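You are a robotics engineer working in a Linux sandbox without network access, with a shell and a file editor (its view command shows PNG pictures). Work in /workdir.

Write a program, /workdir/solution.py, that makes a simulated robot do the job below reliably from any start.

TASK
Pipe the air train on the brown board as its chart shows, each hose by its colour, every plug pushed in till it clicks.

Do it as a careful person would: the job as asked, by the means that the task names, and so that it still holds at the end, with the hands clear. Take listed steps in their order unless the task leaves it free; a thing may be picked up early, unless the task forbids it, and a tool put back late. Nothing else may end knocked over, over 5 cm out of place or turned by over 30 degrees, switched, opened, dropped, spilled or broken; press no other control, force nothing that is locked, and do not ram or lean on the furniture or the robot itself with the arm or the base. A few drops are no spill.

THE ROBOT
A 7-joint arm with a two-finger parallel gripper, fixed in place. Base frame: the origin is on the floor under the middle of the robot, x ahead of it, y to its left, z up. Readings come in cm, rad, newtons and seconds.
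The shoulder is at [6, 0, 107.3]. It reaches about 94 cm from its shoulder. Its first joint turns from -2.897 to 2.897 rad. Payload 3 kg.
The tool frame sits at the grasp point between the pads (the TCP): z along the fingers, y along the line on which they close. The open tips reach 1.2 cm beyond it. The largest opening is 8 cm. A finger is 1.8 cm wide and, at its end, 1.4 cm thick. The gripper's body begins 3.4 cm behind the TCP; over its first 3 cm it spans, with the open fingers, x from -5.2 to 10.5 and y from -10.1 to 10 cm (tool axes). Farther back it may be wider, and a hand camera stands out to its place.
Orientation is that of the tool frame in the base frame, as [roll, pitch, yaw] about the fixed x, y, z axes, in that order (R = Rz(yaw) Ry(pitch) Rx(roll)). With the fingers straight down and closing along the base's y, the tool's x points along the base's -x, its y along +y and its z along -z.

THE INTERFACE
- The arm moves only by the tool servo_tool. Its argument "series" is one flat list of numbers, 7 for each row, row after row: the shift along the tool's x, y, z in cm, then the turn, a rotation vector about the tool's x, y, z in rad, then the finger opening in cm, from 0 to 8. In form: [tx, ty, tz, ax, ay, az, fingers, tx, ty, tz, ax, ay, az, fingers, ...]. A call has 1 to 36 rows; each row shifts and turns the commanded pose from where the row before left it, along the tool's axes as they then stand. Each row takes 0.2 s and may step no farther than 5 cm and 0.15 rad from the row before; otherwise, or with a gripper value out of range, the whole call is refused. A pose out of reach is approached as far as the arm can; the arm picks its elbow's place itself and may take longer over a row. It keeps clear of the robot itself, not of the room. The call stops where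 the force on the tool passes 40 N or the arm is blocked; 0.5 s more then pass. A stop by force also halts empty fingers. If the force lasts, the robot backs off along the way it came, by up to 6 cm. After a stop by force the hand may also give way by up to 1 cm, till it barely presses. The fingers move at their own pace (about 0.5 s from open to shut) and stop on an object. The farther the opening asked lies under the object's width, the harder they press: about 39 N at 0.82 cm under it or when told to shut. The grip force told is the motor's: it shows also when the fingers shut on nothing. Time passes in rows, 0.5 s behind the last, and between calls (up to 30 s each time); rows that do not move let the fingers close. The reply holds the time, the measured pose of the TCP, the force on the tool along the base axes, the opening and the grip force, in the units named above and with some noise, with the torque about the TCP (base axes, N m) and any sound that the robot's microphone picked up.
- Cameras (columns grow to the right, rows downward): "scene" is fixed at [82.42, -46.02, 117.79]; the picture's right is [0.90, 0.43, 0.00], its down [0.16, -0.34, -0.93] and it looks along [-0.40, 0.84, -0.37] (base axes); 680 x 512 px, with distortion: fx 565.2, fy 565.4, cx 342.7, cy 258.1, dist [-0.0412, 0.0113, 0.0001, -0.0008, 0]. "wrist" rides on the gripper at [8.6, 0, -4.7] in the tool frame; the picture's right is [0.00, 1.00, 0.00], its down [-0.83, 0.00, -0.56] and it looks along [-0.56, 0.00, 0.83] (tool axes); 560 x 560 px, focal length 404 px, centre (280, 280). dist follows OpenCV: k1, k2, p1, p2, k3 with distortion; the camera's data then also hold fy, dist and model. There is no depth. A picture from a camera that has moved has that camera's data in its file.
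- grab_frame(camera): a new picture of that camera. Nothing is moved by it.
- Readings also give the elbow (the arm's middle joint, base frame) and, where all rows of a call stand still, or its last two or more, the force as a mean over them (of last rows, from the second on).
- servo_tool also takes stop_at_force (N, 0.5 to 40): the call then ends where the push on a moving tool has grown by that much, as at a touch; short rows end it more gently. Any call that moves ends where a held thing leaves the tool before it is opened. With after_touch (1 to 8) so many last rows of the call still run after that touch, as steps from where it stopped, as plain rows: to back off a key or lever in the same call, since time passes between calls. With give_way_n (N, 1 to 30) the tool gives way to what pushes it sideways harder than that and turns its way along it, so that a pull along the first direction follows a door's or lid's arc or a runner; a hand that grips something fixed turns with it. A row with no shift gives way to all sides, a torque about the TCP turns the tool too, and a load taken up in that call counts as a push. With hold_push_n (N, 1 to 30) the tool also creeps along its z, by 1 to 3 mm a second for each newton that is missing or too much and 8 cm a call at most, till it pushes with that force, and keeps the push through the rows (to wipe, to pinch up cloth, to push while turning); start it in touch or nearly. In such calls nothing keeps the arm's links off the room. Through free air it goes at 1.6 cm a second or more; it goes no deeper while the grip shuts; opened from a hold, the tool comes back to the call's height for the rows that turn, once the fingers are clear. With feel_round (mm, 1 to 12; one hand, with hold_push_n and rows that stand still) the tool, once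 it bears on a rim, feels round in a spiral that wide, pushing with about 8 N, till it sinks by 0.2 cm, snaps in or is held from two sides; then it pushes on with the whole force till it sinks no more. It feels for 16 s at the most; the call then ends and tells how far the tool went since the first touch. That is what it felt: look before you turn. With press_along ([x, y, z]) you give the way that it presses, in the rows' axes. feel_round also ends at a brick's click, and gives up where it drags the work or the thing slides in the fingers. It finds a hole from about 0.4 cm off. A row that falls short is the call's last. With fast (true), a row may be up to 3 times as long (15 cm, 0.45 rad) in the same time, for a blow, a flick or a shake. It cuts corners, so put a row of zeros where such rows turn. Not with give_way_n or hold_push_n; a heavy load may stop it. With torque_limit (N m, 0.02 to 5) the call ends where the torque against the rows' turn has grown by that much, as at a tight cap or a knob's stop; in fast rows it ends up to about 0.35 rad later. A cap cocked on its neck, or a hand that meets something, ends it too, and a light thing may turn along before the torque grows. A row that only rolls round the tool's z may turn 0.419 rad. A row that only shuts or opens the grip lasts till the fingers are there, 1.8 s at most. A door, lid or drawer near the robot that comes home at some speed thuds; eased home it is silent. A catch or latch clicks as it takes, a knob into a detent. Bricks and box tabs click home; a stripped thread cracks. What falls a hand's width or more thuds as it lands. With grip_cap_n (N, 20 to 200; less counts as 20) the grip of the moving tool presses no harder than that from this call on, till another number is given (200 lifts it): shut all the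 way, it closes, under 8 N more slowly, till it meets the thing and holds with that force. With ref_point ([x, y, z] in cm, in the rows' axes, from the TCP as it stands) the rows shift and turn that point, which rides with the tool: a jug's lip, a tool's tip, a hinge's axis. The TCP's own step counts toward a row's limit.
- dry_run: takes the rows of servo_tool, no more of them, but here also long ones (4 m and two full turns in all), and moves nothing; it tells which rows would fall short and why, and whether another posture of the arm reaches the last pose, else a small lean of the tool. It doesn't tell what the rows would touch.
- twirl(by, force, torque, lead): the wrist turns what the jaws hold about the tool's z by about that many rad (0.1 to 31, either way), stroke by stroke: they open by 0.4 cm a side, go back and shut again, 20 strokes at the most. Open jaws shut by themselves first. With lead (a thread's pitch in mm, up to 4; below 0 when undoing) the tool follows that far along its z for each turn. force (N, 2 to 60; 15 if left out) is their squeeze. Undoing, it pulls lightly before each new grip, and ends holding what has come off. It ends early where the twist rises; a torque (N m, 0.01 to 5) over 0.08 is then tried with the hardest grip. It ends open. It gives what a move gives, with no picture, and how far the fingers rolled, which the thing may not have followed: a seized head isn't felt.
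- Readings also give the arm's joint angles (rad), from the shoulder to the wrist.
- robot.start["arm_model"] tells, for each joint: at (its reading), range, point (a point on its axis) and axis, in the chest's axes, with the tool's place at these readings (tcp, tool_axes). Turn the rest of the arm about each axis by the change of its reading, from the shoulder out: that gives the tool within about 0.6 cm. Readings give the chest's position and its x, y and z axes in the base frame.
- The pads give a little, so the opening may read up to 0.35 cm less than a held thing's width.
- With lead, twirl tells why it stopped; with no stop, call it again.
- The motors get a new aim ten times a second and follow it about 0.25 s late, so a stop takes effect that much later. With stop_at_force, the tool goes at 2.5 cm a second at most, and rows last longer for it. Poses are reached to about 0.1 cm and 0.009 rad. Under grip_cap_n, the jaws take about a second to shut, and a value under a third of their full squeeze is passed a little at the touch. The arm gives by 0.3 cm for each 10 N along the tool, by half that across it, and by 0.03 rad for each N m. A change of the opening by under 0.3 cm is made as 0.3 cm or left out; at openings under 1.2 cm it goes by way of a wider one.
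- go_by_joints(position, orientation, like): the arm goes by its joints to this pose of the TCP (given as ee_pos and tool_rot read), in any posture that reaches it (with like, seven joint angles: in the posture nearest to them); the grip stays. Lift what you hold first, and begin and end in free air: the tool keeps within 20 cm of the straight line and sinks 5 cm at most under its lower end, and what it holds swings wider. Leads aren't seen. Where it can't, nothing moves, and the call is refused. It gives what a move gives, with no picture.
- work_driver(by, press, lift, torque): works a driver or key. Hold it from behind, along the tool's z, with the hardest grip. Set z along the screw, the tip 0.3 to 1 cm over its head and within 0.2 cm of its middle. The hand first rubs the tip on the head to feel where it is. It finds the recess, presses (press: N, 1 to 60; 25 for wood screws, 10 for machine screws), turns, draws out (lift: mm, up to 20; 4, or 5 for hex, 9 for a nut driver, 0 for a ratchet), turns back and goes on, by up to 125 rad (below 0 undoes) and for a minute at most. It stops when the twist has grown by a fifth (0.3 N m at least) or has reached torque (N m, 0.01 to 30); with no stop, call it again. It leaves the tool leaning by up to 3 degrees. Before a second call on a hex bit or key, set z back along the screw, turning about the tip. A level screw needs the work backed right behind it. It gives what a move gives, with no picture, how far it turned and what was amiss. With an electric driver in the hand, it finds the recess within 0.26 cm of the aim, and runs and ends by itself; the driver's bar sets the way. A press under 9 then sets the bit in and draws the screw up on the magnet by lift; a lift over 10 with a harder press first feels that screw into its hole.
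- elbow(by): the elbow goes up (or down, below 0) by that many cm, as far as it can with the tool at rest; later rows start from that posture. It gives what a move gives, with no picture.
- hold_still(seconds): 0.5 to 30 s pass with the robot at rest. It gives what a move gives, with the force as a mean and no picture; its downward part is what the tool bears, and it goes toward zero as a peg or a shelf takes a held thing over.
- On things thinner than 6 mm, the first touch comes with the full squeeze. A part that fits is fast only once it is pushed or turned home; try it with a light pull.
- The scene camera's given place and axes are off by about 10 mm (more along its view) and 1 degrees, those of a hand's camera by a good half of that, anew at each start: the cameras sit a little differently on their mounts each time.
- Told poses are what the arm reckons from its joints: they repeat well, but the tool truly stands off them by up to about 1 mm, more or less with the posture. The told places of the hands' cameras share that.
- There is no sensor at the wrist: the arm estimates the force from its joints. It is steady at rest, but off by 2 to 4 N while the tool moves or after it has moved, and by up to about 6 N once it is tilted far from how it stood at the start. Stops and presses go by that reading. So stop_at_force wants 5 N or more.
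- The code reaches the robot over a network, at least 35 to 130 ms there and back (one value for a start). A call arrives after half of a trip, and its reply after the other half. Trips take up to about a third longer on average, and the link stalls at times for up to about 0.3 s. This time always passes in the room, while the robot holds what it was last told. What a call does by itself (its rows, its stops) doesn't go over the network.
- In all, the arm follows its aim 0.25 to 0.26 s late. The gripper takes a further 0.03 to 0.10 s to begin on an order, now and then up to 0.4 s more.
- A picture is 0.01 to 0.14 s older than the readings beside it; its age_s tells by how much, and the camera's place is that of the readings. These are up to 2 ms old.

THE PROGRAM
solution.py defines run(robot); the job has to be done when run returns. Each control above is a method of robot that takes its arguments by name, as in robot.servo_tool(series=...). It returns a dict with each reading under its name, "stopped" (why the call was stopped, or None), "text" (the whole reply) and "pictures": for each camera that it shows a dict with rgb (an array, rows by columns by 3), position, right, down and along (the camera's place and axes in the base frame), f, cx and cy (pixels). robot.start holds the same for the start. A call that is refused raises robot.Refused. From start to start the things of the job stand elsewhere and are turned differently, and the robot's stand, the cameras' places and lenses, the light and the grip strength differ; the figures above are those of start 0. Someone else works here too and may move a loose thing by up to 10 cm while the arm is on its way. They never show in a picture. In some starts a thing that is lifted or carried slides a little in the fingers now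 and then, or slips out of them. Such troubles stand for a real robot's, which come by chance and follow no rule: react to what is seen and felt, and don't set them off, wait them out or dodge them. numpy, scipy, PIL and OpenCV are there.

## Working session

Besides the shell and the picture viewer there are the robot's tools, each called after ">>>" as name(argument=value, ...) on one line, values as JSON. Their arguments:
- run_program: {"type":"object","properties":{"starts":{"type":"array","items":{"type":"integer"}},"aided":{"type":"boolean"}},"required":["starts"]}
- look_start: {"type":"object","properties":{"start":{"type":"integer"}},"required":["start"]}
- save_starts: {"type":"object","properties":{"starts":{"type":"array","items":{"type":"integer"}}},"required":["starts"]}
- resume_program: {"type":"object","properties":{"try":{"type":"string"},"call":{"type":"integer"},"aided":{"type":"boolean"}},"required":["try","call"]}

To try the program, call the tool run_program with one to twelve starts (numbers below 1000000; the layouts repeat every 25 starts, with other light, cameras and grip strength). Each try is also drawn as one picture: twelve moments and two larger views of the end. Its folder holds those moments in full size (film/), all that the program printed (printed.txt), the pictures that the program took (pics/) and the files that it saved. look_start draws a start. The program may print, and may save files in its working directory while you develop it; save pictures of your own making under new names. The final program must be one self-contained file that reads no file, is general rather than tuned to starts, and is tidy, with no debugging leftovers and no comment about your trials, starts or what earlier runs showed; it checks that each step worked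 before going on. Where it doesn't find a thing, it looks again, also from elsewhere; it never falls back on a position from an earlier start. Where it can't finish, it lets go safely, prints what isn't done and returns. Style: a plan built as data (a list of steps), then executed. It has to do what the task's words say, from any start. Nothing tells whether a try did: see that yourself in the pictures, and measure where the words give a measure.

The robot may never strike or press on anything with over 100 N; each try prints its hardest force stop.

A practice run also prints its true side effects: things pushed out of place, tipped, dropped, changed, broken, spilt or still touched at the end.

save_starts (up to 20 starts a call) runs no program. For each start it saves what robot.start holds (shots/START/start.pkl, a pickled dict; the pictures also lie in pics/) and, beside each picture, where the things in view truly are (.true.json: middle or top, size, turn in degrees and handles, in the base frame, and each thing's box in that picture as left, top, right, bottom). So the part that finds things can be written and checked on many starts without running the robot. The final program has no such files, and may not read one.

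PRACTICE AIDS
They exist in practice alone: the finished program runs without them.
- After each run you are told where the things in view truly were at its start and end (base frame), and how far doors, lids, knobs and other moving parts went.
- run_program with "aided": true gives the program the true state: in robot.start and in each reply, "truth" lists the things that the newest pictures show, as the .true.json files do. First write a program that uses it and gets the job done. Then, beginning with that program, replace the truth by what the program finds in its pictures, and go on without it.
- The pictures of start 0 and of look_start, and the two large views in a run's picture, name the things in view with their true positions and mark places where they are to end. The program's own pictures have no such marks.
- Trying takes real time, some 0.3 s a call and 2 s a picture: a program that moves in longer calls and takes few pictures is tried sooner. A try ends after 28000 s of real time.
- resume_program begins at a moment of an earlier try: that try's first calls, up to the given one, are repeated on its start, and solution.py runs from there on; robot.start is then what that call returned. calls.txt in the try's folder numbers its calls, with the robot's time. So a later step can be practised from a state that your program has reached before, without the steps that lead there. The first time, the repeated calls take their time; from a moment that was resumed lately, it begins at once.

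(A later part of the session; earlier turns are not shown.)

```bash
cd /workdir; cat dev/src/d_view.py dev/src/e_plugs.py
```

```text
# ---------------------------------------------------------------- pictures

# Hue and its leeway in degrees, least saturation, and the mix of R, G, B that is zero on grey.
PAINTS = {"red": (1, 9, 0.36, (1, -0.5, -0.5)), "yellow": (43, 10, 0.45, (0.5, 0.5, -1)),
          "green": (131, 20, 0.30, (-0.5, 1, -0.5)), "blue": (224, 10, 0.42, (-0.5, -0.5, 1)),
          "brass": (33, 9, 0.75, (0.5, 0.5, -1))}


def ramp(x, at, width):
    return np.clip((x - at) / width + 0.5, 0, 1)


def sample(image, uv):
    return map_coordinates(image, [uv[..., 1], uv[..., 0]], order=1, mode="nearest")


def white_of(rgb):
    """The colour that grey things have in this picture."""
    pixels = rgb[::4, ::4].reshape(-1, 3).astype(float)
    top = pixels.max(1)
    grey = pixels[(np.ptp(pixels, axis=1) < 0.25 * top) & (top > 60) & (top < 240)]
    return np.median(grey / grey.mean(1, keepdims=True), 0) * np.median(grey)


def told_pose(picture):
    axes = np.column_stack([picture[k] for k in ("right", "down", "along")])
    return Pose(np.array(picture["position"], float), Rot.from_matrix(axes).as_matrix())


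class View:
    """A picture of the hand camera, with the camera's true pose and the tool's."""

    def __init__(self, picture, camera, tool, opening):
        self.rgb, self.camera, self.tool, self.opening = picture["rgb"], camera, tool, opening
        self.focal, self.centre = picture["f"], np.array([picture["cx"], picture["cy"]]) - 0.5
        self._paint, self._chroma, self._thickness, self._foreign = {}, {}, {}, {}

    def project(self, points):
        """Pixels and depths."""
        local = (points - self.camera.p) @ self.camera.R
        depth = np.maximum(local[..., 2], 0.01)
        return self.centre + self.focal * local[..., :2] / depth[..., None], depth

    def rays(self, uv):
        return np.concatenate([(uv - self.centre) / self.focal, np.ones_like(uv[..., :1])], -1) @ self.camera.R.T

    @cached_property
    def balanced(self):
        return cv2.GaussianBlur(self.rgb.astype(np.float32), (0, 0), 0.7) / white_of(self.rgb).astype(np.float32)

    @cached_property
    def hsv(self):
        return cv2.split(cv2.cvtColor(self.balanced, cv2.COLOR_RGB2HSV))

    @cached_property
    def horizon(self):
        """For every fourth pixel, the depth at which a finger or a unit blocks the sight."""
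        rows, columns = self.rgb.shape[:2]
        rays = self.rays(np.stack(np.meshgrid(np.arange(0, columns, 4), np.arange(0, rows, 4)), -1) + 1.5)
        nearest = np.full(rays.shape[:2], np.inf)
        for boxes, pose in [(OPAQUE, Pose(np.zeros(3), np.eye(3))), (finger_boxes(self.opening), self.tool)]:
            eye, slopes = (self.camera.p - pose.p) @ pose.R, 1 / (rays @ pose.R + 1e-9)
            for box in np.reshape(boxes, (-1, 3, 2)):
                a, b = (box[:, 0] - eye) * slopes, (box[:, 1] - eye) * slopes
                enter, leave = np.minimum(a, b).max(-1), np.maximum(a, b).min(-1)
                nearest = np.where((enter < leave) & (enter > 0), np.minimum(nearest, enter), nearest)
        return nearest

    def sight(self, points):
        """Pixels and depths of the points, and whether each is in plain view."""
        uv, depth = self.project(points)
        inside = (uv > 1).all(-1) & (uv < np.array(self.rgb.shape[1::-1]) - 2).all(-1) & (depth > 2)
        cell = (uv * inside[..., None] / 4).astype(int)
        return uv, depth, inside & (depth < self.horizon[cell[..., 1], cell[..., 0]] + 0.5)

    def paint(self, colour):
        """How surely each pixel has that colour, from 0 to 1."""
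        if colour not in self._paint:
            hue, saturation, value = self.hsv
            if colour == "black":
                self._paint[colour] = ramp(-value, -0.52, 0.16) * ramp(-saturation * value, -0.11, 0.06)
            else:
                middle, leeway, least, _ = PAINTS[colour]
                off = np.abs((hue - middle + 180) % 360 - 180)
                self._paint[colour] = ramp(-off, -leeway, 6) * ramp(saturation, least, 0.2) * ramp(value, 0.08, 0.06)
            if colour == "brass":
                self._paint[colour] = np.maximum(self._paint[colour], self.paint("yellow"))
        return self._paint[colour]

    def chroma(self, colour):
        """A picture that steps down evenly across the outline of a thing of that colour."""
        if colour not in self._chroma:
            mix = PAINTS[colour][3] if colour in PAINTS else (-0.25, -0.25, -0.25)
            self._chroma[colour] = self.balanced @ np.array(mix, np.float32)
        return self._chroma[colour]

    def thickness(self, colour):
        """Each pixel's distance from the outline of that colour's patches; below zero outside them."""
        if colour not in self._thickness:
            mask = (self.paint(colour) > 0.4).astype(np.uint8)
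            inside, outside = (cv2.distanceTransform(part, cv2.DIST_L2, 5) for part in (mask, 1 - mask))
            self._thickness[colour] = inside - np.minimum(outside, 999) + 1 - mask
        return self._thickness[colour]

    def foreign(self, colour):
        """How surely a hose of another colour covers each pixel."""
        if colour not in self._foreign:
            others = np.max([self.paint(other) for other in [*PAINTS, "black"] if other not in (colour, "brass")], axis=0)
            self._foreign[colour] = cv2.dilate(others, np.ones((3, 3)))
        return self._foreign[colour]


# ---------------------------------------------------------------- finding the board

def find_rings(view):
    """Pixel centres of the sockets: brass rings round a dark hole, on a white face."""
    image = view.balanced
    warmth = (image[..., 0] - image[..., 2]) / (image[..., 0] + image[..., 2] + 0.14)
    mask = ((warmth > 0.16) & (image.mean(2) > 0.28)).astype(np.uint8)
    outlines, family = cv2.findContours(mask, cv2.RETR_CCOMP, cv2.CHAIN_APPROX_NONE)
    angles, radii = np.linspace(0, 2 * np.pi, 48, endpoint=False), np.linspace(0, 1.5, 61)
    blue, centres = np.ascontiguousarray(image[..., 2]), []
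    for outline, (_, _, child, parent) in zip(outlines, family[0] if outlines else []):
        if parent >= 0 or child < 0 or not 20 < len(outline) < 300:
            continue
        centre, (a, b), slant = cv2.fitEllipse(outline)
        if min(a, b) < 0.3 * max(a, b) or abs(cv2.contourArea(outline) / (np.pi * a * b / 4) - 1) > 0.12:
            continue
        spokes = np.c_[a / 2 * np.cos(angles), b / 2 * np.sin(angles)] @ turn(UP * np.radians(slant))[:2, :2].T
        light = sample(blue, centre + spokes[:, None] * radii[:, None])
        white, brass = np.median(light[:, 54:58]), np.median(light[:, 33:37])
        if np.median(light[:, :8]) > 0.6 * white or white < 1.4 * brass:
            continue
        half = (white + brass) / 2
        step = 35 + np.argmax(light[:, 35:] > half, axis=1)
        k = np.flatnonzero(step > 35)
        if len(k) >= 44:
            before, after = light[k, step[k] - 1], light[k, step[k]]
            rim = centre + spokes[k] * (radii[step[k] - 1] + 0.025 * (half - before) / (after - before))[:, None]
            centres.append(cv2.fitEllipse(rim.astype(np.float32))[0])
    return np.reshape(centres, (-1, 2))


def guess_board(view, shoulder):
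    """The board's pose from one picture of most of its sockets, or None."""
    row, rings = np.array(list(SOCKETS.values())), find_rings(view)
    if len(rings) < 6:
        return None
    rays, eye = view.rays(rings), view.camera.p
    spots = eye[:2] + rays[:, None, :2] * ((TABLE + row[:, 2] - eye[2]) / rays[:, None, 2])[..., None]
    best, pose = 5.5, None
    for (i, j), (a, b) in product(permutations(range(len(rings)), 2), combinations(range(len(row)), 2)):
        along = (spots[j, b] - spots[i, a]) / (row[b, 0] - row[a, 0])
        scale, first = np.linalg.norm(along), spots[i, a] - along * row[a, 0]
        if abs(scale - 1) > 0.07 or (first - shoulder[:2]) @ [-along[1], along[0]] < 0:
            continue
        misses = np.linalg.norm(spots - (first + row[:, :1] * along), axis=2).min(1)
        votes = np.exp(-(misses / 0.3) ** 2).sum()
        if votes > best:
            middle = row[:, 0].mean() * (along - unit(along))
            best, pose = votes, Pose(np.r_[first + middle, TABLE], frame(UP, np.r_[along, 0]))
    return pose


def match_rings(view, leeway):
    """The sockets that the view shows, and the pixel of each."""
    row, rings = np.array(list(SOCKETS.values())), find_rings(view)
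    misses = np.linalg.norm(np.cross(row - view.camera.p, unit(view.rays(rings))[:, None]), axis=2)
    near = misses.min(1) < leeway
    return row[misses.argmin(1)[near]], rings[near]


def calibrate(views):
    """Corrections to the camera's mount and to the board's pose, from the sockets in several views."""
    seen = [(view, *match_rings(view, 1.8)) for view in views]

    def misses(x):
        out = [x[:3] / 0.6 * 0.3, x[3:6] / 0.012 * 0.3, x[8:9] / 0.5 * 0.3]
        for view, sockets, pixels in seen:
            camera = compose(view.camera, Pose(x[:3], turn(x[3:6])))
            local = (sockets @ turn(UP * x[9]).T + x[6:9] - camera.p) @ camera.R
            out.append((view.centre + view.focal * local[:, :2] / local[:, 2:] - pixels).ravel())
        return np.concatenate(out)

    fit = least_squares(misses, np.zeros(10), loss="soft_l1", f_scale=0.5)
    if sum(len(pixels) for _, _, pixels in seen) < 25 or np.median(np.abs(fit.fun)) > 1.5:
        raise Trouble("the sockets in the pictures don't agree")
    return Pose(fit.x[:3], turn(fit.x[3:6])), Pose(fit.x[6:9], turn(UP * fit.x[9]))


# ---------------------------------------------------------------- finding plugs and hoses

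def stencil(backs, sides):
    return np.array([(back, side) for back in backs for side in sides], float)


# Spots on and round a plug's picture (back from the tip, sideways), and what they should show.
LOOKS = [("brass", True, 0.2, stencil([0.2, 0.6, 1.0], [0])),
         ("either", False, 0.15, np.r_[stencil([0.3, 0.8], [-0.6, 0.6]), stencil([-0.55], [-0.2, 0.2])]),
         ("own", True, 0.35, stencil([1.7, 2.3, 2.9, 3.5], [-0.52, 0, 0.52])),
         ("own", False, 0.15, np.r_[stencil([1.9, 2.6, 3.3], [-1.1, 1.1]), stencil([4.35, 5.0], [-0.8, 0.8])]),
         ("own", True, 0.15, stencil([4.2, 4.8, 5.5, 6.2], [0]))]


def sphere(count):
    z = np.linspace(-1, 1, count + 2)[1:-1]
    angle = np.arange(count) * np.pi * (3 - np.sqrt(5))
    return np.c_[np.sqrt(1 - z * z) * np.cos(angle), np.sqrt(1 - z * z) * np.sin(angle), z]


def likeness(views, colour, tips, axes):
    """How much each of these places looks like a plug of that colour, from 0 to 1."""
    tips, axes = np.atleast_2d(tips, axes)
    total = np.zeros(len(tips))
    for kind, present, weight, spots in LOOKS:
        agree, seen = np.full(len(tips), 0.05), np.full(len(tips), 0.1)
        for view in views:
            sideways = unit(np.cross(axes, tips - view.camera.p))
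            uv, _, clear = view.sight(tips[:, None] - spots[:, :1] * axes[:, None] + spots[:, 1:] * sideways[:, None])
            wanted = {"brass": ["brass"], "own": [colour], "either": ["brass", colour]}[kind]
            shown = np.max([sample(view.paint(c), uv) for c in wanted], axis=0)
            agree += (clear * (shown if present else 1 - shown)).mean(1)
            seen += clear.mean(1)
        total += weight * np.log(0.05 + 0.95 * agree / seen)
    return np.exp(total)


def carve(views, colour, box, least, step=0.35):
    """Points of the box at which all views that see them show the colour, and how thick it is there."""
    points = lattice(box, step)
    thick, seen = np.zeros((2, len(points)))
    for view in views:
        uv, depth, clear = view.sight(points)
        here = sample(view.thickness(colour), uv) * depth / view.focal
        keep = ~clear | (here > least)
        points, thick, seen = points[keep], (thick + clear * np.minimum(here, 0.8))[keep], (seen + clear)[keep]
    keep = (seen >= min(2, len(views))) & (gap(points, OPAQUE) > 0)
    return points[keep], (thick / np.maximum(seen, 1))[keep]


def peaks(points, values, apart, most):
    """The points of highest value that lie no closer together than apart."""
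    points, out = points[np.argsort(-values)], []
    while len(points) and len(out) < most:
        out.append(points[0])
        points = points[np.linalg.norm(points - points[0], axis=1) > apart]
    return np.reshape(out, (-1, 3))


def outline(plug, view):
    """Points on the plug's outline in this view, their outward directions, and which are brass."""
    sideways = unit(np.cross(plug.axis, plug.at(2.4) - view.camera.p))
    nearer = np.cross(plug.axis, sideways)
    rows = []
    for side in (-1, 1):
        rows += [(back, side * PIN_RADIUS, 0, side, True) for back in np.linspace(0.25, 1.0, 5)]
        rows += [(back, side * BODY_RADIUS, 0, side, False) for back in np.linspace(1.6, 3.5, 11)]
        rows += [(back, side * (0.505 - 0.125 * (back - BODY_END)), 0, side, False) for back in (4.1, 4.3, 4.5)]
        rows += [(0, side * w, 0.2, 0, True) for w in (0.03, 0.08, 0.13)]
        rows += [(PIN_END, side * w, 0.72, 0, False) for w in (0.42, 0.5, 0.58)]
    back, lateral, rim, side, brass = np.array(rows).T
    facing = np.sign((view.camera.p - plug.at(back)) @ plug.axis)
    bulge = -facing * np.sqrt(np.maximum(rim ** 2 - lateral ** 2, 0))
    points = plug.at(back) + lateral[:, None] * sideways + bulge[:, None] * nearer
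    return points, side[:, None] * sideways + (side == 0)[:, None] * plug.axis, brass > 0


def edges_near(plug, view, colour, reach):
    """Where the picture's edges lie next to the plug's outline: pixels, normals and their weights."""
    points, outward, brass = outline(plug, view)
    uv, depth, clear = view.sight(points)
    normals = unit(view.project(points + 0.1 * outward)[0] - uv)
    span = max(2.0, reach * view.focal / depth.mean())
    offsets = np.arange(-span - 1, span + 1.1, 0.5)
    lines = uv[:, None] + normals[:, None] * offsets[:, None]
    level = np.where(brass[:, None], sample(view.chroma("brass"), lines), sample(view.chroma(colour), lines))
    inside = np.where(brass, sample(view.paint("brass"), uv - normals * min(span, 4)),
                      sample(view.paint(colour), uv - normals * min(span, 4)))
    fall = level[:, :-2] - level[:, 2:]
    k, line = 1 + fall[:, 1:-1].argmax(1), np.arange(len(uv))
    before, top, after = fall[line, k - 1], fall[line, k], fall[line, k + 1]
    shift = offsets[k + 1] + 0.25 * np.clip((before - after) / np.minimum(before - 2 * top + after, -1e-6), -1, 1)
    weight = clear * (top >= np.maximum(before, after)) * ramp(top, 0.035, 0.05) * (0.4 + 0.6 * inside)
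    return uv + normals * shift[:, None], normals, weight


def fit_plug(views, colour, plug, prior=lambda plug: []):
    """The plug moved till its outline lies on the edges in the views, and the share of it that does."""
    for reach in (0.3, 0.2, 0.1, 0.05):
        edges = [edges_near(plug, view, colour, reach) for view in views]
        start, across = plug, frame(plug.axis, np.roll(plug.axis, 1) * [1, -1, 1] + 0.01)[:, :2]

        def shifted(x):
            axis = unit(start.axis + across @ x[3:])
            return Plug(start.at(2.4) + x[:3] + 2.4 * axis, axis)

        def misses(x):
            moved = shifted(x)
            return np.concatenate([weight * ((view.project(outline(moved, view)[0])[0] - uv) * normals).sum(1)
                                   for view, (uv, normals, weight) in zip(views, edges)] + [prior(moved), x * 1.5])

        fit = least_squares(misses, np.zeros(5), loss="cauchy", f_scale=0.5 + 3 * reach, max_nfev=8)
        plug = shifted(fit.x)
    weights = np.concatenate([weight for _, _, weight in edges])
    return plug, np.mean((weights > 0.25) & (np.abs(fit.fun[:len(weights)]) < weights))


def best_near(views, colour, plug, spread):
    """The most plug-like place round the given one, by a random search that narrows."""
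    random = np.random.default_rng(0)
    middle, axis = plug.at(2.4), plug.axis
    for scale in spread * 0.65 ** np.arange(5):
        axes = np.vstack([axis, unit(axis + random.normal(0, 0.4 * scale, (120, 3)))])
        middles = np.vstack([middle, middle + random.normal(0, scale, (120, 3))])
        top = np.argsort(-likeness(views, colour, middles + 2.4 * axes, axes))[:6]
        middle, axis = middles[top].mean(0), unit(axes[top].mean(0))
    return Plug(middle + 2.4 * axis, axis)


def find_plugs(views, colour, box):
    """The loose plugs of that colour whose bodies lie in the box, the clearest first."""
    points, thick = carve(views, colour, box, 0.3)
    for view in views:
        uv, depth, clear = view.sight(points)
        to_brass = cv2.distanceTransform((view.paint("brass") < 0.5).astype(np.uint8), cv2.DIST_L2, 3)
        thick = thick - 0.2 * (clear & (sample(to_brass, uv) * depth / view.focal > 2.2))
    axes = np.repeat(sphere(150), 3, axis=0)
    guesses = []
    for middle in peaks(points, thick, 0.9, 40):
        tips = middle + np.tile([2.0, 2.6, 3.2], 150)[:, None] * axes
        score = likeness(views, colour, tips, axes)
        guesses.append((score.max(), Plug(tips[score.argmax()], axes[score.argmax()])))
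    found = []
    for score, plug in sorted(guesses, key=lambda g: -g[0])[:10]:
        if score > 0.4 and all(np.linalg.norm(plug.at(2.6) - other.at(2.6)) > 1.1 for _, other in found):
            plug = fit_plug(views, colour, best_near(views, colour, plug, 0.4))[0]
            found.append((likeness(views, colour, *plug)[0], plug))
    plugs = []
    for score, plug in sorted(found, key=lambda f: -f[0]):
        if score > 0.68 and all(np.linalg.norm(plug.at(2.6) - other.at(2.6)) > 1.35 for other in plugs):
            plugs.append(plug)
    return plugs


def misfit(views, colour, points):
    """How badly each point fits the middle line of a hose of that colour, from 0 to 1."""
    total, seen = np.full(points.shape[:-1], 0.14), np.full(points.shape[:-1], 0.3)
    for view in views:
        uv, depth, clear = view.sight(points)
        thick = (sample(view.thickness(colour), uv) - 0.5) * depth / view.focal
        off = np.maximum(np.maximum(HOSE_RADIUS - thick, thick - 0.9), 0)
        weight = clear * (1 - 0.8 * sample(view.foreign(colour), uv))
        total += weight * off ** 2 / (off ** 2 + 0.3 ** 2)
        seen += weight
    return total / seen


BENDS = np.array([(size * np.cos(angle), size * np.sin(angle))
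                  for size, count in [(0, 1), (0.1, 6), (0.22, 10), (0.38, 14), (0.58, 18)]
                  for angle in np.linspace(0, 2 * np.pi, count, endpoint=False)])


def trace(views, colour, start, direction):
    """The hose's middle line from start on, a point for each cm, by a search that keeps its best tries."""
    lines = start + lattice((-0.15, 0.15) * 3, 0.15)[:, None]
    ways, costs = np.tile(direction, (len(lines), 1)), np.zeros(len(lines))
    least, best = 0.0, start[None]
    while lines.shape[1] <= HOSE_LENGTH and costs.min() < least + 4:
        across = unit(np.cross(ways, [0.01, 0.02, 1.0]))
        onward = unit(ways[:, None] + BENDS @ np.stack([across, np.cross(ways, across)], 1))
        points = lines[:, -1:] + onward
        sunk = np.maximum(0.25 - gap(points, OPAQUE + [BOARD, TABLE_TOP]), 0)
        total = costs[:, None] + misfit(views, colour, points) + misfit(views, colour, points - onward / 2) - 0.9
        total += 0.9 * (BENDS ** 2).sum(1) + 3 * sunk + 0.03 * np.clip(points[..., 2], 0, 1.2)
        i, j = np.unravel_index(np.argsort(total, axis=None)[:1500], total.shape)
        unlike = np.sort(np.unique(np.round(np.c_[points[i, j], onward[i, j]] / 0.2), axis=0, return_index=True)[1])
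        i, j = i[unlike[:120]], j[unlike[:120]]
        lines, ways, costs = np.concatenate([lines[i], points[i, j][:, None]], 1), onward[i, j], total[i, j]
        if costs[0] < least:
            least, best = costs[0], lines[0]
    return best


class End(namedtuple("End", "plug line")):
    """A loose plug (None where it doesn't show), and the hose's middle line from there on."""

    @property
    def balls(self):
        """Points along plug and hose, each with its radius."""
        rows = [(*point, HOSE_RADIUS) for point in self.line]
        for back, radius in [(0.3, 0.3), (1.9, 0.75), (2.6, 0.75), (3.3, 0.75), (4.2, 0.45)] if self.plug else []:
            rows.append((*self.plug.at(back), radius))
        return np.array(rows)

    @property
    def side(self):
        """1 if the hose curls to the left of the way that the lying plug points, else -1."""
        steps = np.diff(self.line[:28], axis=0)
        return -1 if np.cross(steps[:-1], steps[1:])[:, 2].sum() > 0 else 1

    def moved(self, pose):
        return End(self.plug and self.plug.moved(pose), pose.p + self.line @ pose.R.T)


def find_line(views, colour, box):
    """The longest stretch of a hose of that colour that shows in the box."""
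    points, _ = carve(views, colour, box, 0.12, 0.4)
    points = points[gap(points, OPAQUE + COLUMNS + [BOARD, CHART_STAND]) > 1.5]
    if colour == "black":
        inland = (points[:, 0] > TABLE_TOP[0] + 3) & (points[:, 1] > TABLE_TOP[2] + 2)
        points = points[inland & (np.linalg.norm(points - PUMP_OUTLET, axis=1) < HOSE_LENGTH - 5)]
    ways, lines = sphere(200), [points[:0]]
    for seed in peaks(points, -misfit(views, colour, points), 5.0, 3):
        way = ways[misfit(views, colour, seed + np.multiply.outer([-2, -1, 1, 2], ways)).sum(0).argmin()]
        lines.append(np.vstack([trace(views, colour, seed, -way)[::-1], trace(views, colour, seed, way)[1:]]))
    return max(lines, key=lambda line: (misfit(views, colour, line) < 0.3).sum())


def find_ends(views, colour, box, solids, most):
    """The loose ends of that colour's hose in the box; failing that, a stretch of it without a plug."""
    ends = []
    for plug in find_plugs(views, colour, box):
        if len(ends) == most or gap(plug.at(2.6), solids) < 0.2:
            continue
        if ends:
            apart = np.linalg.norm(ends[0].line - plug.at(SLEEVE_END), axis=1)
            if apart[-3:].min() > 2 if len(apart) > HOSE_LENGTH - 2 else apart.min() < 1:
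                continue
        line = trace(views, colour, plug.at(SLEEVE_END), -plug.axis)
        ends += [End(plug, line)] if len(line) > 8 else []
    if not ends and len(line := find_line(views, colour, box)) > 12:
        ends.append(End(None, line))
    return ends


def hidden_by(views, colour, ends):
    """About how many cm of a hose the one of that colour covers in the views."""
    points, hidden, seen = ends[0].line, 0.0, 0.1
    for view in views:
        uv, _, clear = view.sight(points)
        hidden, seen = hidden + clear * sample(view.paint(colour), uv), seen + clear
    return (hidden / seen).sum()
```

```bash
cd /workdir; cat dev/src/f_arm.py dev/src/g_grasp.py dev/src/h_job.py
```

```text
# ---------------------------------------------------------------- moving

SAME = Pose(np.zeros(3), np.eye(3))


def placed(points, p, R):
    """Points given in the tool's axes, for one pose or for many."""
    return np.asarray(p)[..., None, :] + points @ np.swapaxes(R, -1, -2)


class Arm:
    """The robot, with all poses in one working frame: first its base's, then the board's."""

    def __init__(self, robot):
        self.robot, self.reading = robot, robot.start
        self.mount, self.camera_offsets = SAME, []
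        self.opening = 8.0
        self.arches, self.refused = {}, []
        self.work_in(SAME)

    def work_in(self, origin):
        self.origin, self.kinematics = origin, Kinematics(self.robot.start, origin)
        self.solids = np.array([(-150, 150, -150, 150, 0, TABLE + 12)]) if origin is SAME else SOLIDS

    @property
    def pose(self):
        told = Pose(np.array(self.reading["ee_pos"]), Rot.from_euler("xyz", self.reading["tool_rot"]).as_matrix())
        return compose(inverse(self.origin), told)

    @property
    def joints(self):
        return np.array(self.reading["joint angles"])

    @property
    def width(self):
        return self.reading["opening"]

    def heard(self, sound):
        return any(line.startswith("heard") and sound in line for line in self.reading["text"].splitlines())

    def servo(self, rows, **options):
        """Runs rows of shifts and turns; true if nothing stopped them."""
        for first in range(0, len(rows), 36):
            series = [float(x) for row in rows[first:first + 36] for x in (*row, self.opening)]
            self.reading = self.robot.servo_tool(series=series, **options)
            if self.reading["stopped"]:
                return False
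        return True

    def line(self, poses, step=2.0, **options):
        """Moves the tool straight from pose to pose; true if nothing stopped it."""
        rows, at = [], self.pose
        for goal in poses:
            for pose in between(at, goal, step, 0.1):
                shift = compose(inverse(at), pose)
                rows.append([*shift.p, *Rot.from_matrix(shift.R).as_rotvec()])
                at = pose
        return self.servo(rows, **options)

    def grip(self, opening):
        if opening != self.opening:
            self.opening = opening
            self.servo([np.zeros(6)])

    def view(self):
        self.reading = self.robot.hold_still(seconds=0.6)
        picture = self.robot.grab_frame(camera="wrist")["pictures"]["wrist"]
        told = compose(inverse(self.origin), told_pose(picture))
        self.camera_offsets.append(compose(inverse(told), self.pose))
        offset = Pose(np.median([x.p for x in self.camera_offsets], 0),
                      Rot.from_matrix([x.R for x in self.camera_offsets]).mean().as_matrix())
        return View(picture, compose(told, self.mount), compose(told, offset), self.width)

    def link_room(self, Q):
        """For each posture, how far the wrist, forearm and elbow keep from the workplace."""
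        p, R, P, _ = self.kinematics.forward(Q)
        balls = np.stack([p - 13.5 * R[..., 2], P[:, 6], P[:, 5], (P[:, 5] + P[:, 3]) / 2, P[:, 3]], 1)
        return (gap(balls, self.solids) - [5.5, 6.5, 7.0, 7.0, 8.5]).min(1)

    def arch_boxes(self, but=None):
        """Boxes round the hoses that stand up from the board."""
        return [np.c_[np.r_[line.min(0)[:2] - 1.5, 0], line.max(0) + 1.5].ravel()
                for colour, line in self.arches.items() if colour != but]

    def path_room(self, Q, load, boxes):
        """For each posture, how far the whole arm and its load keep from the workplace and these boxes."""
        p, R, _, _ = self.kinematics.forward(Q)
        hand = placed(np.vstack([PALM[::3], finger_points(self.width)[::3], shell(WRIST_BOX, 6.0), *load]), p, R)
        return np.minimum(gap(hand, np.vstack([self.solids, *boxes])).min(1), self.link_room(Q))

    def postures(self, pose):
        """The postures for a pose that keep clear of the joints' stops and of the workplace."""
        if not self.kinematics.may_reach(pose):
            return []
        return [q for q in self.kinematics.postures(pose) if self.kinematics.margin(q) > 0.12 and self.link_room(q) > 0.5]

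    def paths(self, first, keys, lasts, steady=True):
        """Joint paths through the key poses with their costs, the cheapest first."""
        poses = [pose for a, b in zip(keys, keys[1:]) for pose in between(a, b, 4.0, 0.2)]
        found = []
        for last in lasts:
            count = max(1, int(np.abs(last - first).max() / 0.25 / len(poses)))
            fine = [x for a, b in zip([keys[0]] + poses, poses) for x in between(a, b, 4.0 / count, 0.2 / count)]
            found.append(self.kinematics.follow(fine, first, last, steady))
        return sorted(found, key=lambda path: path[1])

    def detours(self, goal):
        """Ways to the goal: straight, then ever farther round by the front and over the top."""
        start = self.pose
        yield []
        if self.solids is SOLIDS:
            for front, height in [(-13, 14), (-17, 22), (99, 24), (-22, 34), (99, 44)]:
                yield [Pose(np.array([x.p[0], min(x.p[1], front), max(x.p[2], height)]), x.R) for x in (start, goal)]

    def travel(self, goal, ways=None, postures=None, load=(), hose=None):
        """Goes to the goal by the joints, on the first way that is clear of all but the hose that it holds.

        A held hose is kept steady if it can be. Where no way is clear, the hand may brush the standing hoses.
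        """
        lasts = (postures or self.postures(goal))[:6]
        for boxes, steady, way in product([self.arch_boxes(hose), []] if hose else [self.arch_boxes()],
                                          [True, False] if hose else [False], ways or self.detours(goal)):
            for Q, cost in self.paths(self.joints, [self.pose, *way, goal], lasts, steady):
                Q = np.vstack([self.joints, Q])
                if cost > 400 or any(np.abs(Q[1:] - q).max(1).min() < 0.3 for q in self.refused):
                    continue
                room = self.path_room(Q, load, boxes)
                along = np.r_[0, np.cumsum(np.linalg.norm(np.diff(self.kinematics.forward(Q)[0], axis=0), axis=1))]
                needed = np.minimum(room[0] + 0.1 * along, room[-1] + 0.1 * (along[-1] - along)) - 0.3
                if (room >= np.minimum(needed, 1.2)).all():
                    if not self._follow(Q, goal, np.clip(room - 0.8, 0.4, 2.0 if hose else 4.0)):
                        self.travel(goal, None, postures, load, hose)
                    return
        raise NoWay("the arm finds no clear way to its next pose")

    def _follow(self, Q, goal, leeway):
        """Runs a joint path in a few straight pieces that stray no more than leeway; false if one was refused."""
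        p, R, _, _ = self.kinematics.forward(Q)
        corners = np.array([[0, -10, -4], [0, 10, -4], [10, 0, -5], [0, 0, 2.0]])
        planned, i = placed(corners, p, R), 0
        while i < len(Q) - 1:
            j = i + 1
            while j + 1 < len(Q) and np.abs(Q[j + 1] - Q[i]).max() < 1.5:
                straight = placed(corners, *self.kinematics.forward(np.linspace(Q[i], Q[j + 1], j + 2 - i))[:2])
                if (np.linalg.norm(straight - planned[i:j + 2], axis=2).max(1) > leeway[i:j + 2]).any():
                    break
                j += 1
            pose = compose(self.origin, goal if j == len(Q) - 1 else Pose(p[j], R[j]))
            try:
                self.reading = self.robot.go_by_joints(
                    position=pose.p.tolist(), orientation=Rot.from_matrix(pose.R).as_euler("xyz").tolist(),
                    like=Q[j].tolist())
            except self.robot.Refused:
                self.refused.append(Q[j])
                return False
            if self.reading["stopped"]:
                raise Trouble(f"a move ended early ({self.reading['stopped']})")
            i = j
        return True


# ---------------------------------------------------------------- grasps

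# A plug is gripped slantwise, so that the same grip serves on the table and over a socket.
GRIP_BACK, GRIP_DEPTH, SLANT = 3.35, 0.85, np.radians(45)
HELD = Plug(np.array([GRIP_BACK - GRIP_DEPTH, 0, GRIP_BACK + GRIP_DEPTH]) / np.sqrt(2), unit([1, 0, 1]))
# With one plug upright, the hose stands as an arch and its other plug hangs this far aside and lower.
HANG_ASIDE, HANG_LOWER = 5.8, 6.5
SLOTS = [(left[1] + right[0]) / 2 for left, right in zip(HEADS, HEADS[1:])]


class Grasp(namedtuple("Grasp", "pose way opening")):
    """Where the hand shuts, along which way it comes, and how far it is open till then."""

    @property
    def approach(self):
        """From the side, the hand comes in on a slight downward slope."""
        return unit(self.way + 0.6 * self.pose.R[:, 2] * (self.way[2] > -0.5))

    @property
    def before(self):
        return Pose(self.pose.p - 6 * self.approach, self.pose.R)

    def room(self, solids):
        """How far the hand keeps from the solids while it comes in; the fingertips may skim them."""
        p = self.pose.p - np.multiply.outer([0, 3, 6], self.approach)
        fingers, palm = placed(finger_points(self.opening), p[:2], self.pose.R), placed(PALM, p, self.pose.R)
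        if fingers[..., 2].min() < 0.03:
            return -1.0
        return min(gap(fingers + 0.6 * UP * (fingers[..., 2:] < 1), solids).min() + 0.4, gap(palm, solids).min())

    def clutter(self, balls):
        """How deep, in all, the fingers would dig into these balls or pinch them; the palm counts less."""
        local = (balls[:, :3] - self.pose.p + np.multiply.outer([0, 1, 2, 4], self.approach)[:, None]) @ self.pose.R
        jaws = [(-0.9, 0.9, -self.opening / 2, self.opening / 2, -3.4, 1.2), *finger_boxes(self.opening)]
        return sum(weight * np.maximum(balls[:, 3] + 0.1 - gap(local, boxes).min(0), 0).sum()
                   for boxes, weight in [(jaws, 1.0), (PALM_BOXES, 0.1)])

    def pushes(self, line):
        """How far the gripper's body would push the hose aside before the fingers shut."""
        return max(0.0, HOSE_RADIUS - gap((line - self.pose.p) @ self.pose.R, PALM_BOXES).min())


def grasp_at(point, axis, way, slant, depth, opening, camera=1):
    """The hand comes along way, leans by slant toward axis, and closes across both."""
    way = unit(way - axis * (way @ axis))
    R = frame(np.sin(slant) * axis + np.cos(slant) * way, camera * (np.cos(slant) * axis - np.sin(slant) * way))
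    pose = Pose(point - depth * way, R)
    lowest = placed(finger_points(opening), *pose)[:, 2].min()
    return Grasp(Pose(pose.p + UP * np.clip(0.06 - lowest, 0, 0.3), R), way, opening)


def plug_grasp(plug, way, slant=SLANT, opening=3.4):
    return grasp_at(plug.at(GRIP_BACK), plug.axis, way, slant, GRIP_DEPTH, opening)


def skewed(plug, way, degrees):
    """The plug as jaws that are turned about way will straighten it."""
    axis = turn(way * np.radians(degrees)) @ plug.axis
    return Plug(plug.at(GRIP_BACK) + GRIP_BACK * axis, axis)


def apart_from(balls, middle, axis):
    """The balls that aren't on the stretch of hose or plug through middle."""
    along = (balls[:, :3] - middle) @ axis
    aside = np.linalg.norm(balls[:, :3] - middle - np.outer(along, axis), axis=1)
    return balls[aside > 0.7 + 0.15 * np.abs(along)]


def ways_onto(axis):
    """Directions from which a hand might come onto something with this axis, each with a cost."""
    usual = -UP if abs(axis[2]) < 0.75 else heading(0)
    usual = unit(usual - axis * (usual @ axis))
    return [(turn(axis * np.radians(roll)) @ usual, abs(roll) / 20)
            for roll in (0, 6, -6, 12, -12, 20, -20, 30, -30, 40, -40, 55, -55, 70, -70, 90, -90)]


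def upright(held, yaw, tip):
    """The tool pose that holds the plug tip down at that place, the hand facing along the heading."""
    R = frame(-UP, -heading(yaw)) @ frame(held.axis, np.array([1.0, 0, -1])).T
    return Pose(tip - R @ held.tip, R)


def hanging_place(socket, yaw, side):
    """Where the other plug's middle comes to hang, side being 1 for the hand's right."""
    return SOCKETS[socket] + side * HANG_ASIDE * heading(0.85 * yaw - np.pi / 2) + (1 - HANG_LOWER) * UP


def hanging_cost(socket, other, yaw, side):
    """How awkward it is to leave the hose's other end hanging there: best free and high before the units."""
    s, d, z = hanging_place(socket, yaw, side)
    cost = 0.4 * max(0.0, (SOCKETS[socket][0] - s) * np.sign(SOCKETS[other][0] - SOCKETS[socket][0])) + 0.8 * (5.6 - z)
    if s < HEADS[-1][1] + 1:
        resting = SOCKETS[socket][0] + side * 4.6 * np.cos(0.85 * yaw)
        slot = any(min(s, resting) - 1 < x < max(s, resting) + 1 for x in SLOTS) or s < HEADS[0][0]
        cost += max(0.0, d + 5.0) * (2.5 if slot else 1.2)
    return cost


def lies_flat(ends):
    """Whether the hose lies on the table, as far as it isn't held up by an end that is fast."""
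    line = ends[0].line[:20]
    return all(end.line[:, 2].min() > -1 for end in ends) and line[:, 2].max() < 3.2 and gap(line, BOARD).min() > 0.1


def sliding(pivot, angle, shift):
    """The level motion that turns by angle about pivot, then shifts."""
    spin = turn(UP * angle)
    return Pose(pivot + shift - spin @ pivot, spin)


# ---------------------------------------------------------------- what is known of the job, and looking

# What the chart shows. The black hose's other end is fixed to the pump.
CHART = {"red": ("FLOW OUT", "FOAM IN"), "yellow": ("FOAM OUT", "TRAP IN"), "green": ("TRAP OUT", "METER IN"),
         "blue": ("DRYER OUT", "FLOW IN"), "black": ("DRYER IN",)}

# Views as (turned left, sloping down) in degrees, the best first.
FROM_ABOVE = [(0, 68), (-35, 58), (35, 58), (20, 80), (-20, 80), (60, 60), (-60, 60), (0, 50), (-25, 42), (25, 42)]
FROM_FRONT = [(0, 25), (-28, 25), (28, 25), (-14, 40), (14, 40), (0, 50), (-40, 40), (40, 40)]
STATIONS = [np.array([s, d, 0.0]) for s, d in [(-22, -9), (5, -11), (30, -11), (55, -4)]]


def seat(socket):
    return Plug(SOCKETS[socket] - PIN_END * UP, -UP)


def balls_of(ends):
    return np.vstack([np.zeros((0, 4))] + [end.balls for end in ends])


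class Watcher:
    """Finds the board and the hoses, and keeps track of which plugs are in."""

    def __init__(self, robot):
        self.arm = Arm(robot)
        self.seated = set()
        self.ends = {colour: [] for colour in CHART}
        self.hanging = {}
        self.under = set()

    def free_sockets(self, colour):
        return [socket for socket in CHART[colour] if socket not in self.seated]

    def anchor(self, colour):
        """Where one end of the hose is fast, or None."""
        fast = [SOCKETS[socket] for socket in CHART[colour] if socket in self.seated]
        return PUMP_OUTLET if colour == "black" else fast[0] if fast else None

    def obstacles(self):
        """The workplace with the plugs that stand in it."""
        standing = [(s - r, s + r, -r, r, z, z + height) for s, _, z in map(SOCKETS.get, self.seated)
                    for r, height in [(0.8, 2.4), (0.45, 3.4), (0.05, 8.0)]]
        return np.vstack([SOLIDS, *standing])

    def look_from(self, pose):
        """A view from that pose, or None where the hand has no room or the arm can't get there."""
        arm = self.arm
        if gap(placed(np.vstack([PALM, finger_points(8)]), *pose), np.vstack([arm.solids, *arm.arch_boxes()])).min() < 1.5:
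            return None
        try:
            arm.travel(pose)
        except NoWay:
            return None
        return arm.view()

    def look_round(self, target, angles, distance, count=3):
        self.arm.grip(8.0)
        views = []
        for yaw, slope in np.radians(angles):
            direction = np.cos(slope) * heading(yaw) - np.sin(slope) * UP
            poses = (look_pose(target, direction, distance * farther, -heading(yaw)) for farther in (1, 1.25))
            views += islice(filter(None, map(self.look_from, poses)), 1)
            if len(views) == count:
                break
        return views

    def find_board(self):
        """Finds the row of sockets, and from it the board's frame."""
        arm = self.arm
        arm.work_in(SAME)
        scene, shoulder = told_pose(arm.robot.start["pictures"]["scene"]), arm.kinematics.shoulder
        aim = scene.p + scene.R[:, 2] * (TABLE + 6 - scene.p[2]) / scene.R[2, 2]
        bearing = np.arctan2(*(aim - shoulder)[1::-1])
        for reach, swing in product((57, 45, 68), (0, -0.4, 0.4, -0.8, 0.8, -1.3, 1.3, -1.8, 1.8)):
            out = heading(bearing + swing - np.pi / 2)
            view = self.look_from(look_pose(np.r_[shoulder[:2], TABLE + 10] + reach * out, 0.35 * out - UP, 38, -out))
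            if board := view and guess_board(view, shoulder):
                return arm.work_in(board)
        raise Trouble("the board's sockets are not to be seen")

    def measure_board(self):
        """Refines the board's frame, and finds how the hand camera sits on its mount."""
        arm, views = self.arm, []
        arm.mount = SAME
        for s, yaw, slope, distance in [(18, 0, 75, 36), (6, -50, 62, 26), (12, 60, 75, 31), (30, 50, 62, 26),
                                        (24, -60, 75, 31), (28, 0, 42, 24), (18, 0, 50, 32), (7, 0, 42, 24)]:
            views += self.look_round(np.array([s, 0, 10.0]), [(yaw, slope)], distance)
        arm.mount, correction = calibrate(views)
        arm.work_in(compose(arm.origin, correction))

    def sight(self, colour, views, box):
        """Notes the hose's loose ends, if the views show any of it in the box."""
        ends = find_ends(views, colour, box, self.obstacles(), len(self.free_sockets(colour)))
        anchor = self.anchor(colour)
        if ends and not ends[0].plug and anchor is not None:
            first, last = np.linalg.norm(ends[0].line[[0, -1], :2] - anchor[:2], axis=1)
            ends = [End(None, ends[0].line[::1 if first > last else -1])]
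        self.ends[colour] = ends or self.ends[colour]
        return ends

    def find_hoses(self):
        """Notes where each hose lies, and which lies under which."""
        views = [view for station in STATIONS for view in self.look_round(station, FROM_ABOVE, 38, 2)]
        found = [colour for colour in CHART if self.sight(colour, views, (*TABLE_TOP[:3], 22, 0.3, 2.4))]
        hidden = {(a, b): hidden_by(views, b, self.ends[a]) for a, b in permutations(found, 2) if b != "black"}
        self.under = {(a, b) for a, b in hidden if hidden[a, b] > hidden.get((b, a), 9) + 0.3}

    def order(self):
        """The colours as listed, but a hose that lies on another before that one."""
        left, order = list(CHART), []
        while left:
            order.append(min(left, key=lambda colour: any((colour, other) in self.under for other in left)))
            left.remove(order[-1])
        return order

    def locate(self, colour):
        """Looks for the hose's loose ends, first where they were, then everywhere. Returns the views."""
        if colour in self.hanging:
            s, _, z = self.hanging[colour]
            views = self.look_round(np.array([s, -3.5, z + 2]), FROM_FRONT, 23)
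            self.confirm(colour, views)
            if any(end.plug for end in self.sight(colour, views, (s - 8, s + 8, -11, 3, 1, 15))):
                return views
        anchor = self.anchor(colour)
        targets = [self.middle(colour)] if self.ends[colour] else [] if anchor is None else [anchor]
        targets += sorted(STATIONS, key=lambda station: np.linalg.norm(station - (targets + STATIONS)[0]))
        for target in targets:
            for _ in range(3):
                views = self.look_round(target, FROM_ABOVE, 33)
                box = (target[0] - 24, target[0] + 24, TABLE_TOP[2] - 2, target[1] + 22, 0.3, 16)
                ends = self.sight(colour, views, box)
                if not ends or np.linalg.norm(self.middle(colour) - target) < (9 if ends[0].plug else 3):
                    break
                target = self.middle(colour)
            if ends:
                for other in CHART:
                    if other != colour and (np.linalg.norm(balls_of(self.ends[other])[:, :3] - target, axis=1) < 16).any():
                        self.sight(other, views, (*box[:5], 2.7))
                return views
        raise Trouble(f"the {colour} hose is not to be seen")

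    def middle(self, colour):
        """The middle of the loose part of a hose, as last seen."""
        points = np.vstack([End(end.plug, end.line[:16 if end.plug else None]).balls[:, :3] for end in self.ends[colour]])
        return np.clip((points.min(0) + points.max(0)) / 2, (TABLE_TOP[0], TABLE_TOP[2], 0), (TABLE_TOP[1], 15, 10))

    def stands(self, colour, socket, views):
        """Whether the views show a plug of that colour fully home in the socket; None if they don't show the place."""
        views = [view for view in views if view.sight(seat(socket).at(np.array([1.8, 4.5])))[2].all()]
        if len(views) < 2:
            return None
        plug, _ = fit_plug(views, colour, seat(socket))
        return likeness(views, colour, *plug)[0] > 0.5 and np.linalg.norm(plug.at(2.4) - seat(socket).at(2.4)) < 0.35

    def confirm(self, colour, views):
        """Checks that the hose's plugs which have clicked still stand in their sockets."""
        for socket in self.seated & set(CHART[colour]):
            if self.stands(colour, socket, views) in (None, True):
                continue
            self.seated.discard(socket)
            self.hanging.pop(colour, None)
            self.ends[colour] = [End(None, SOCKETS[socket][None])]
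            raise Trouble(f"the {colour} plug doesn't stand in {socket}")
```

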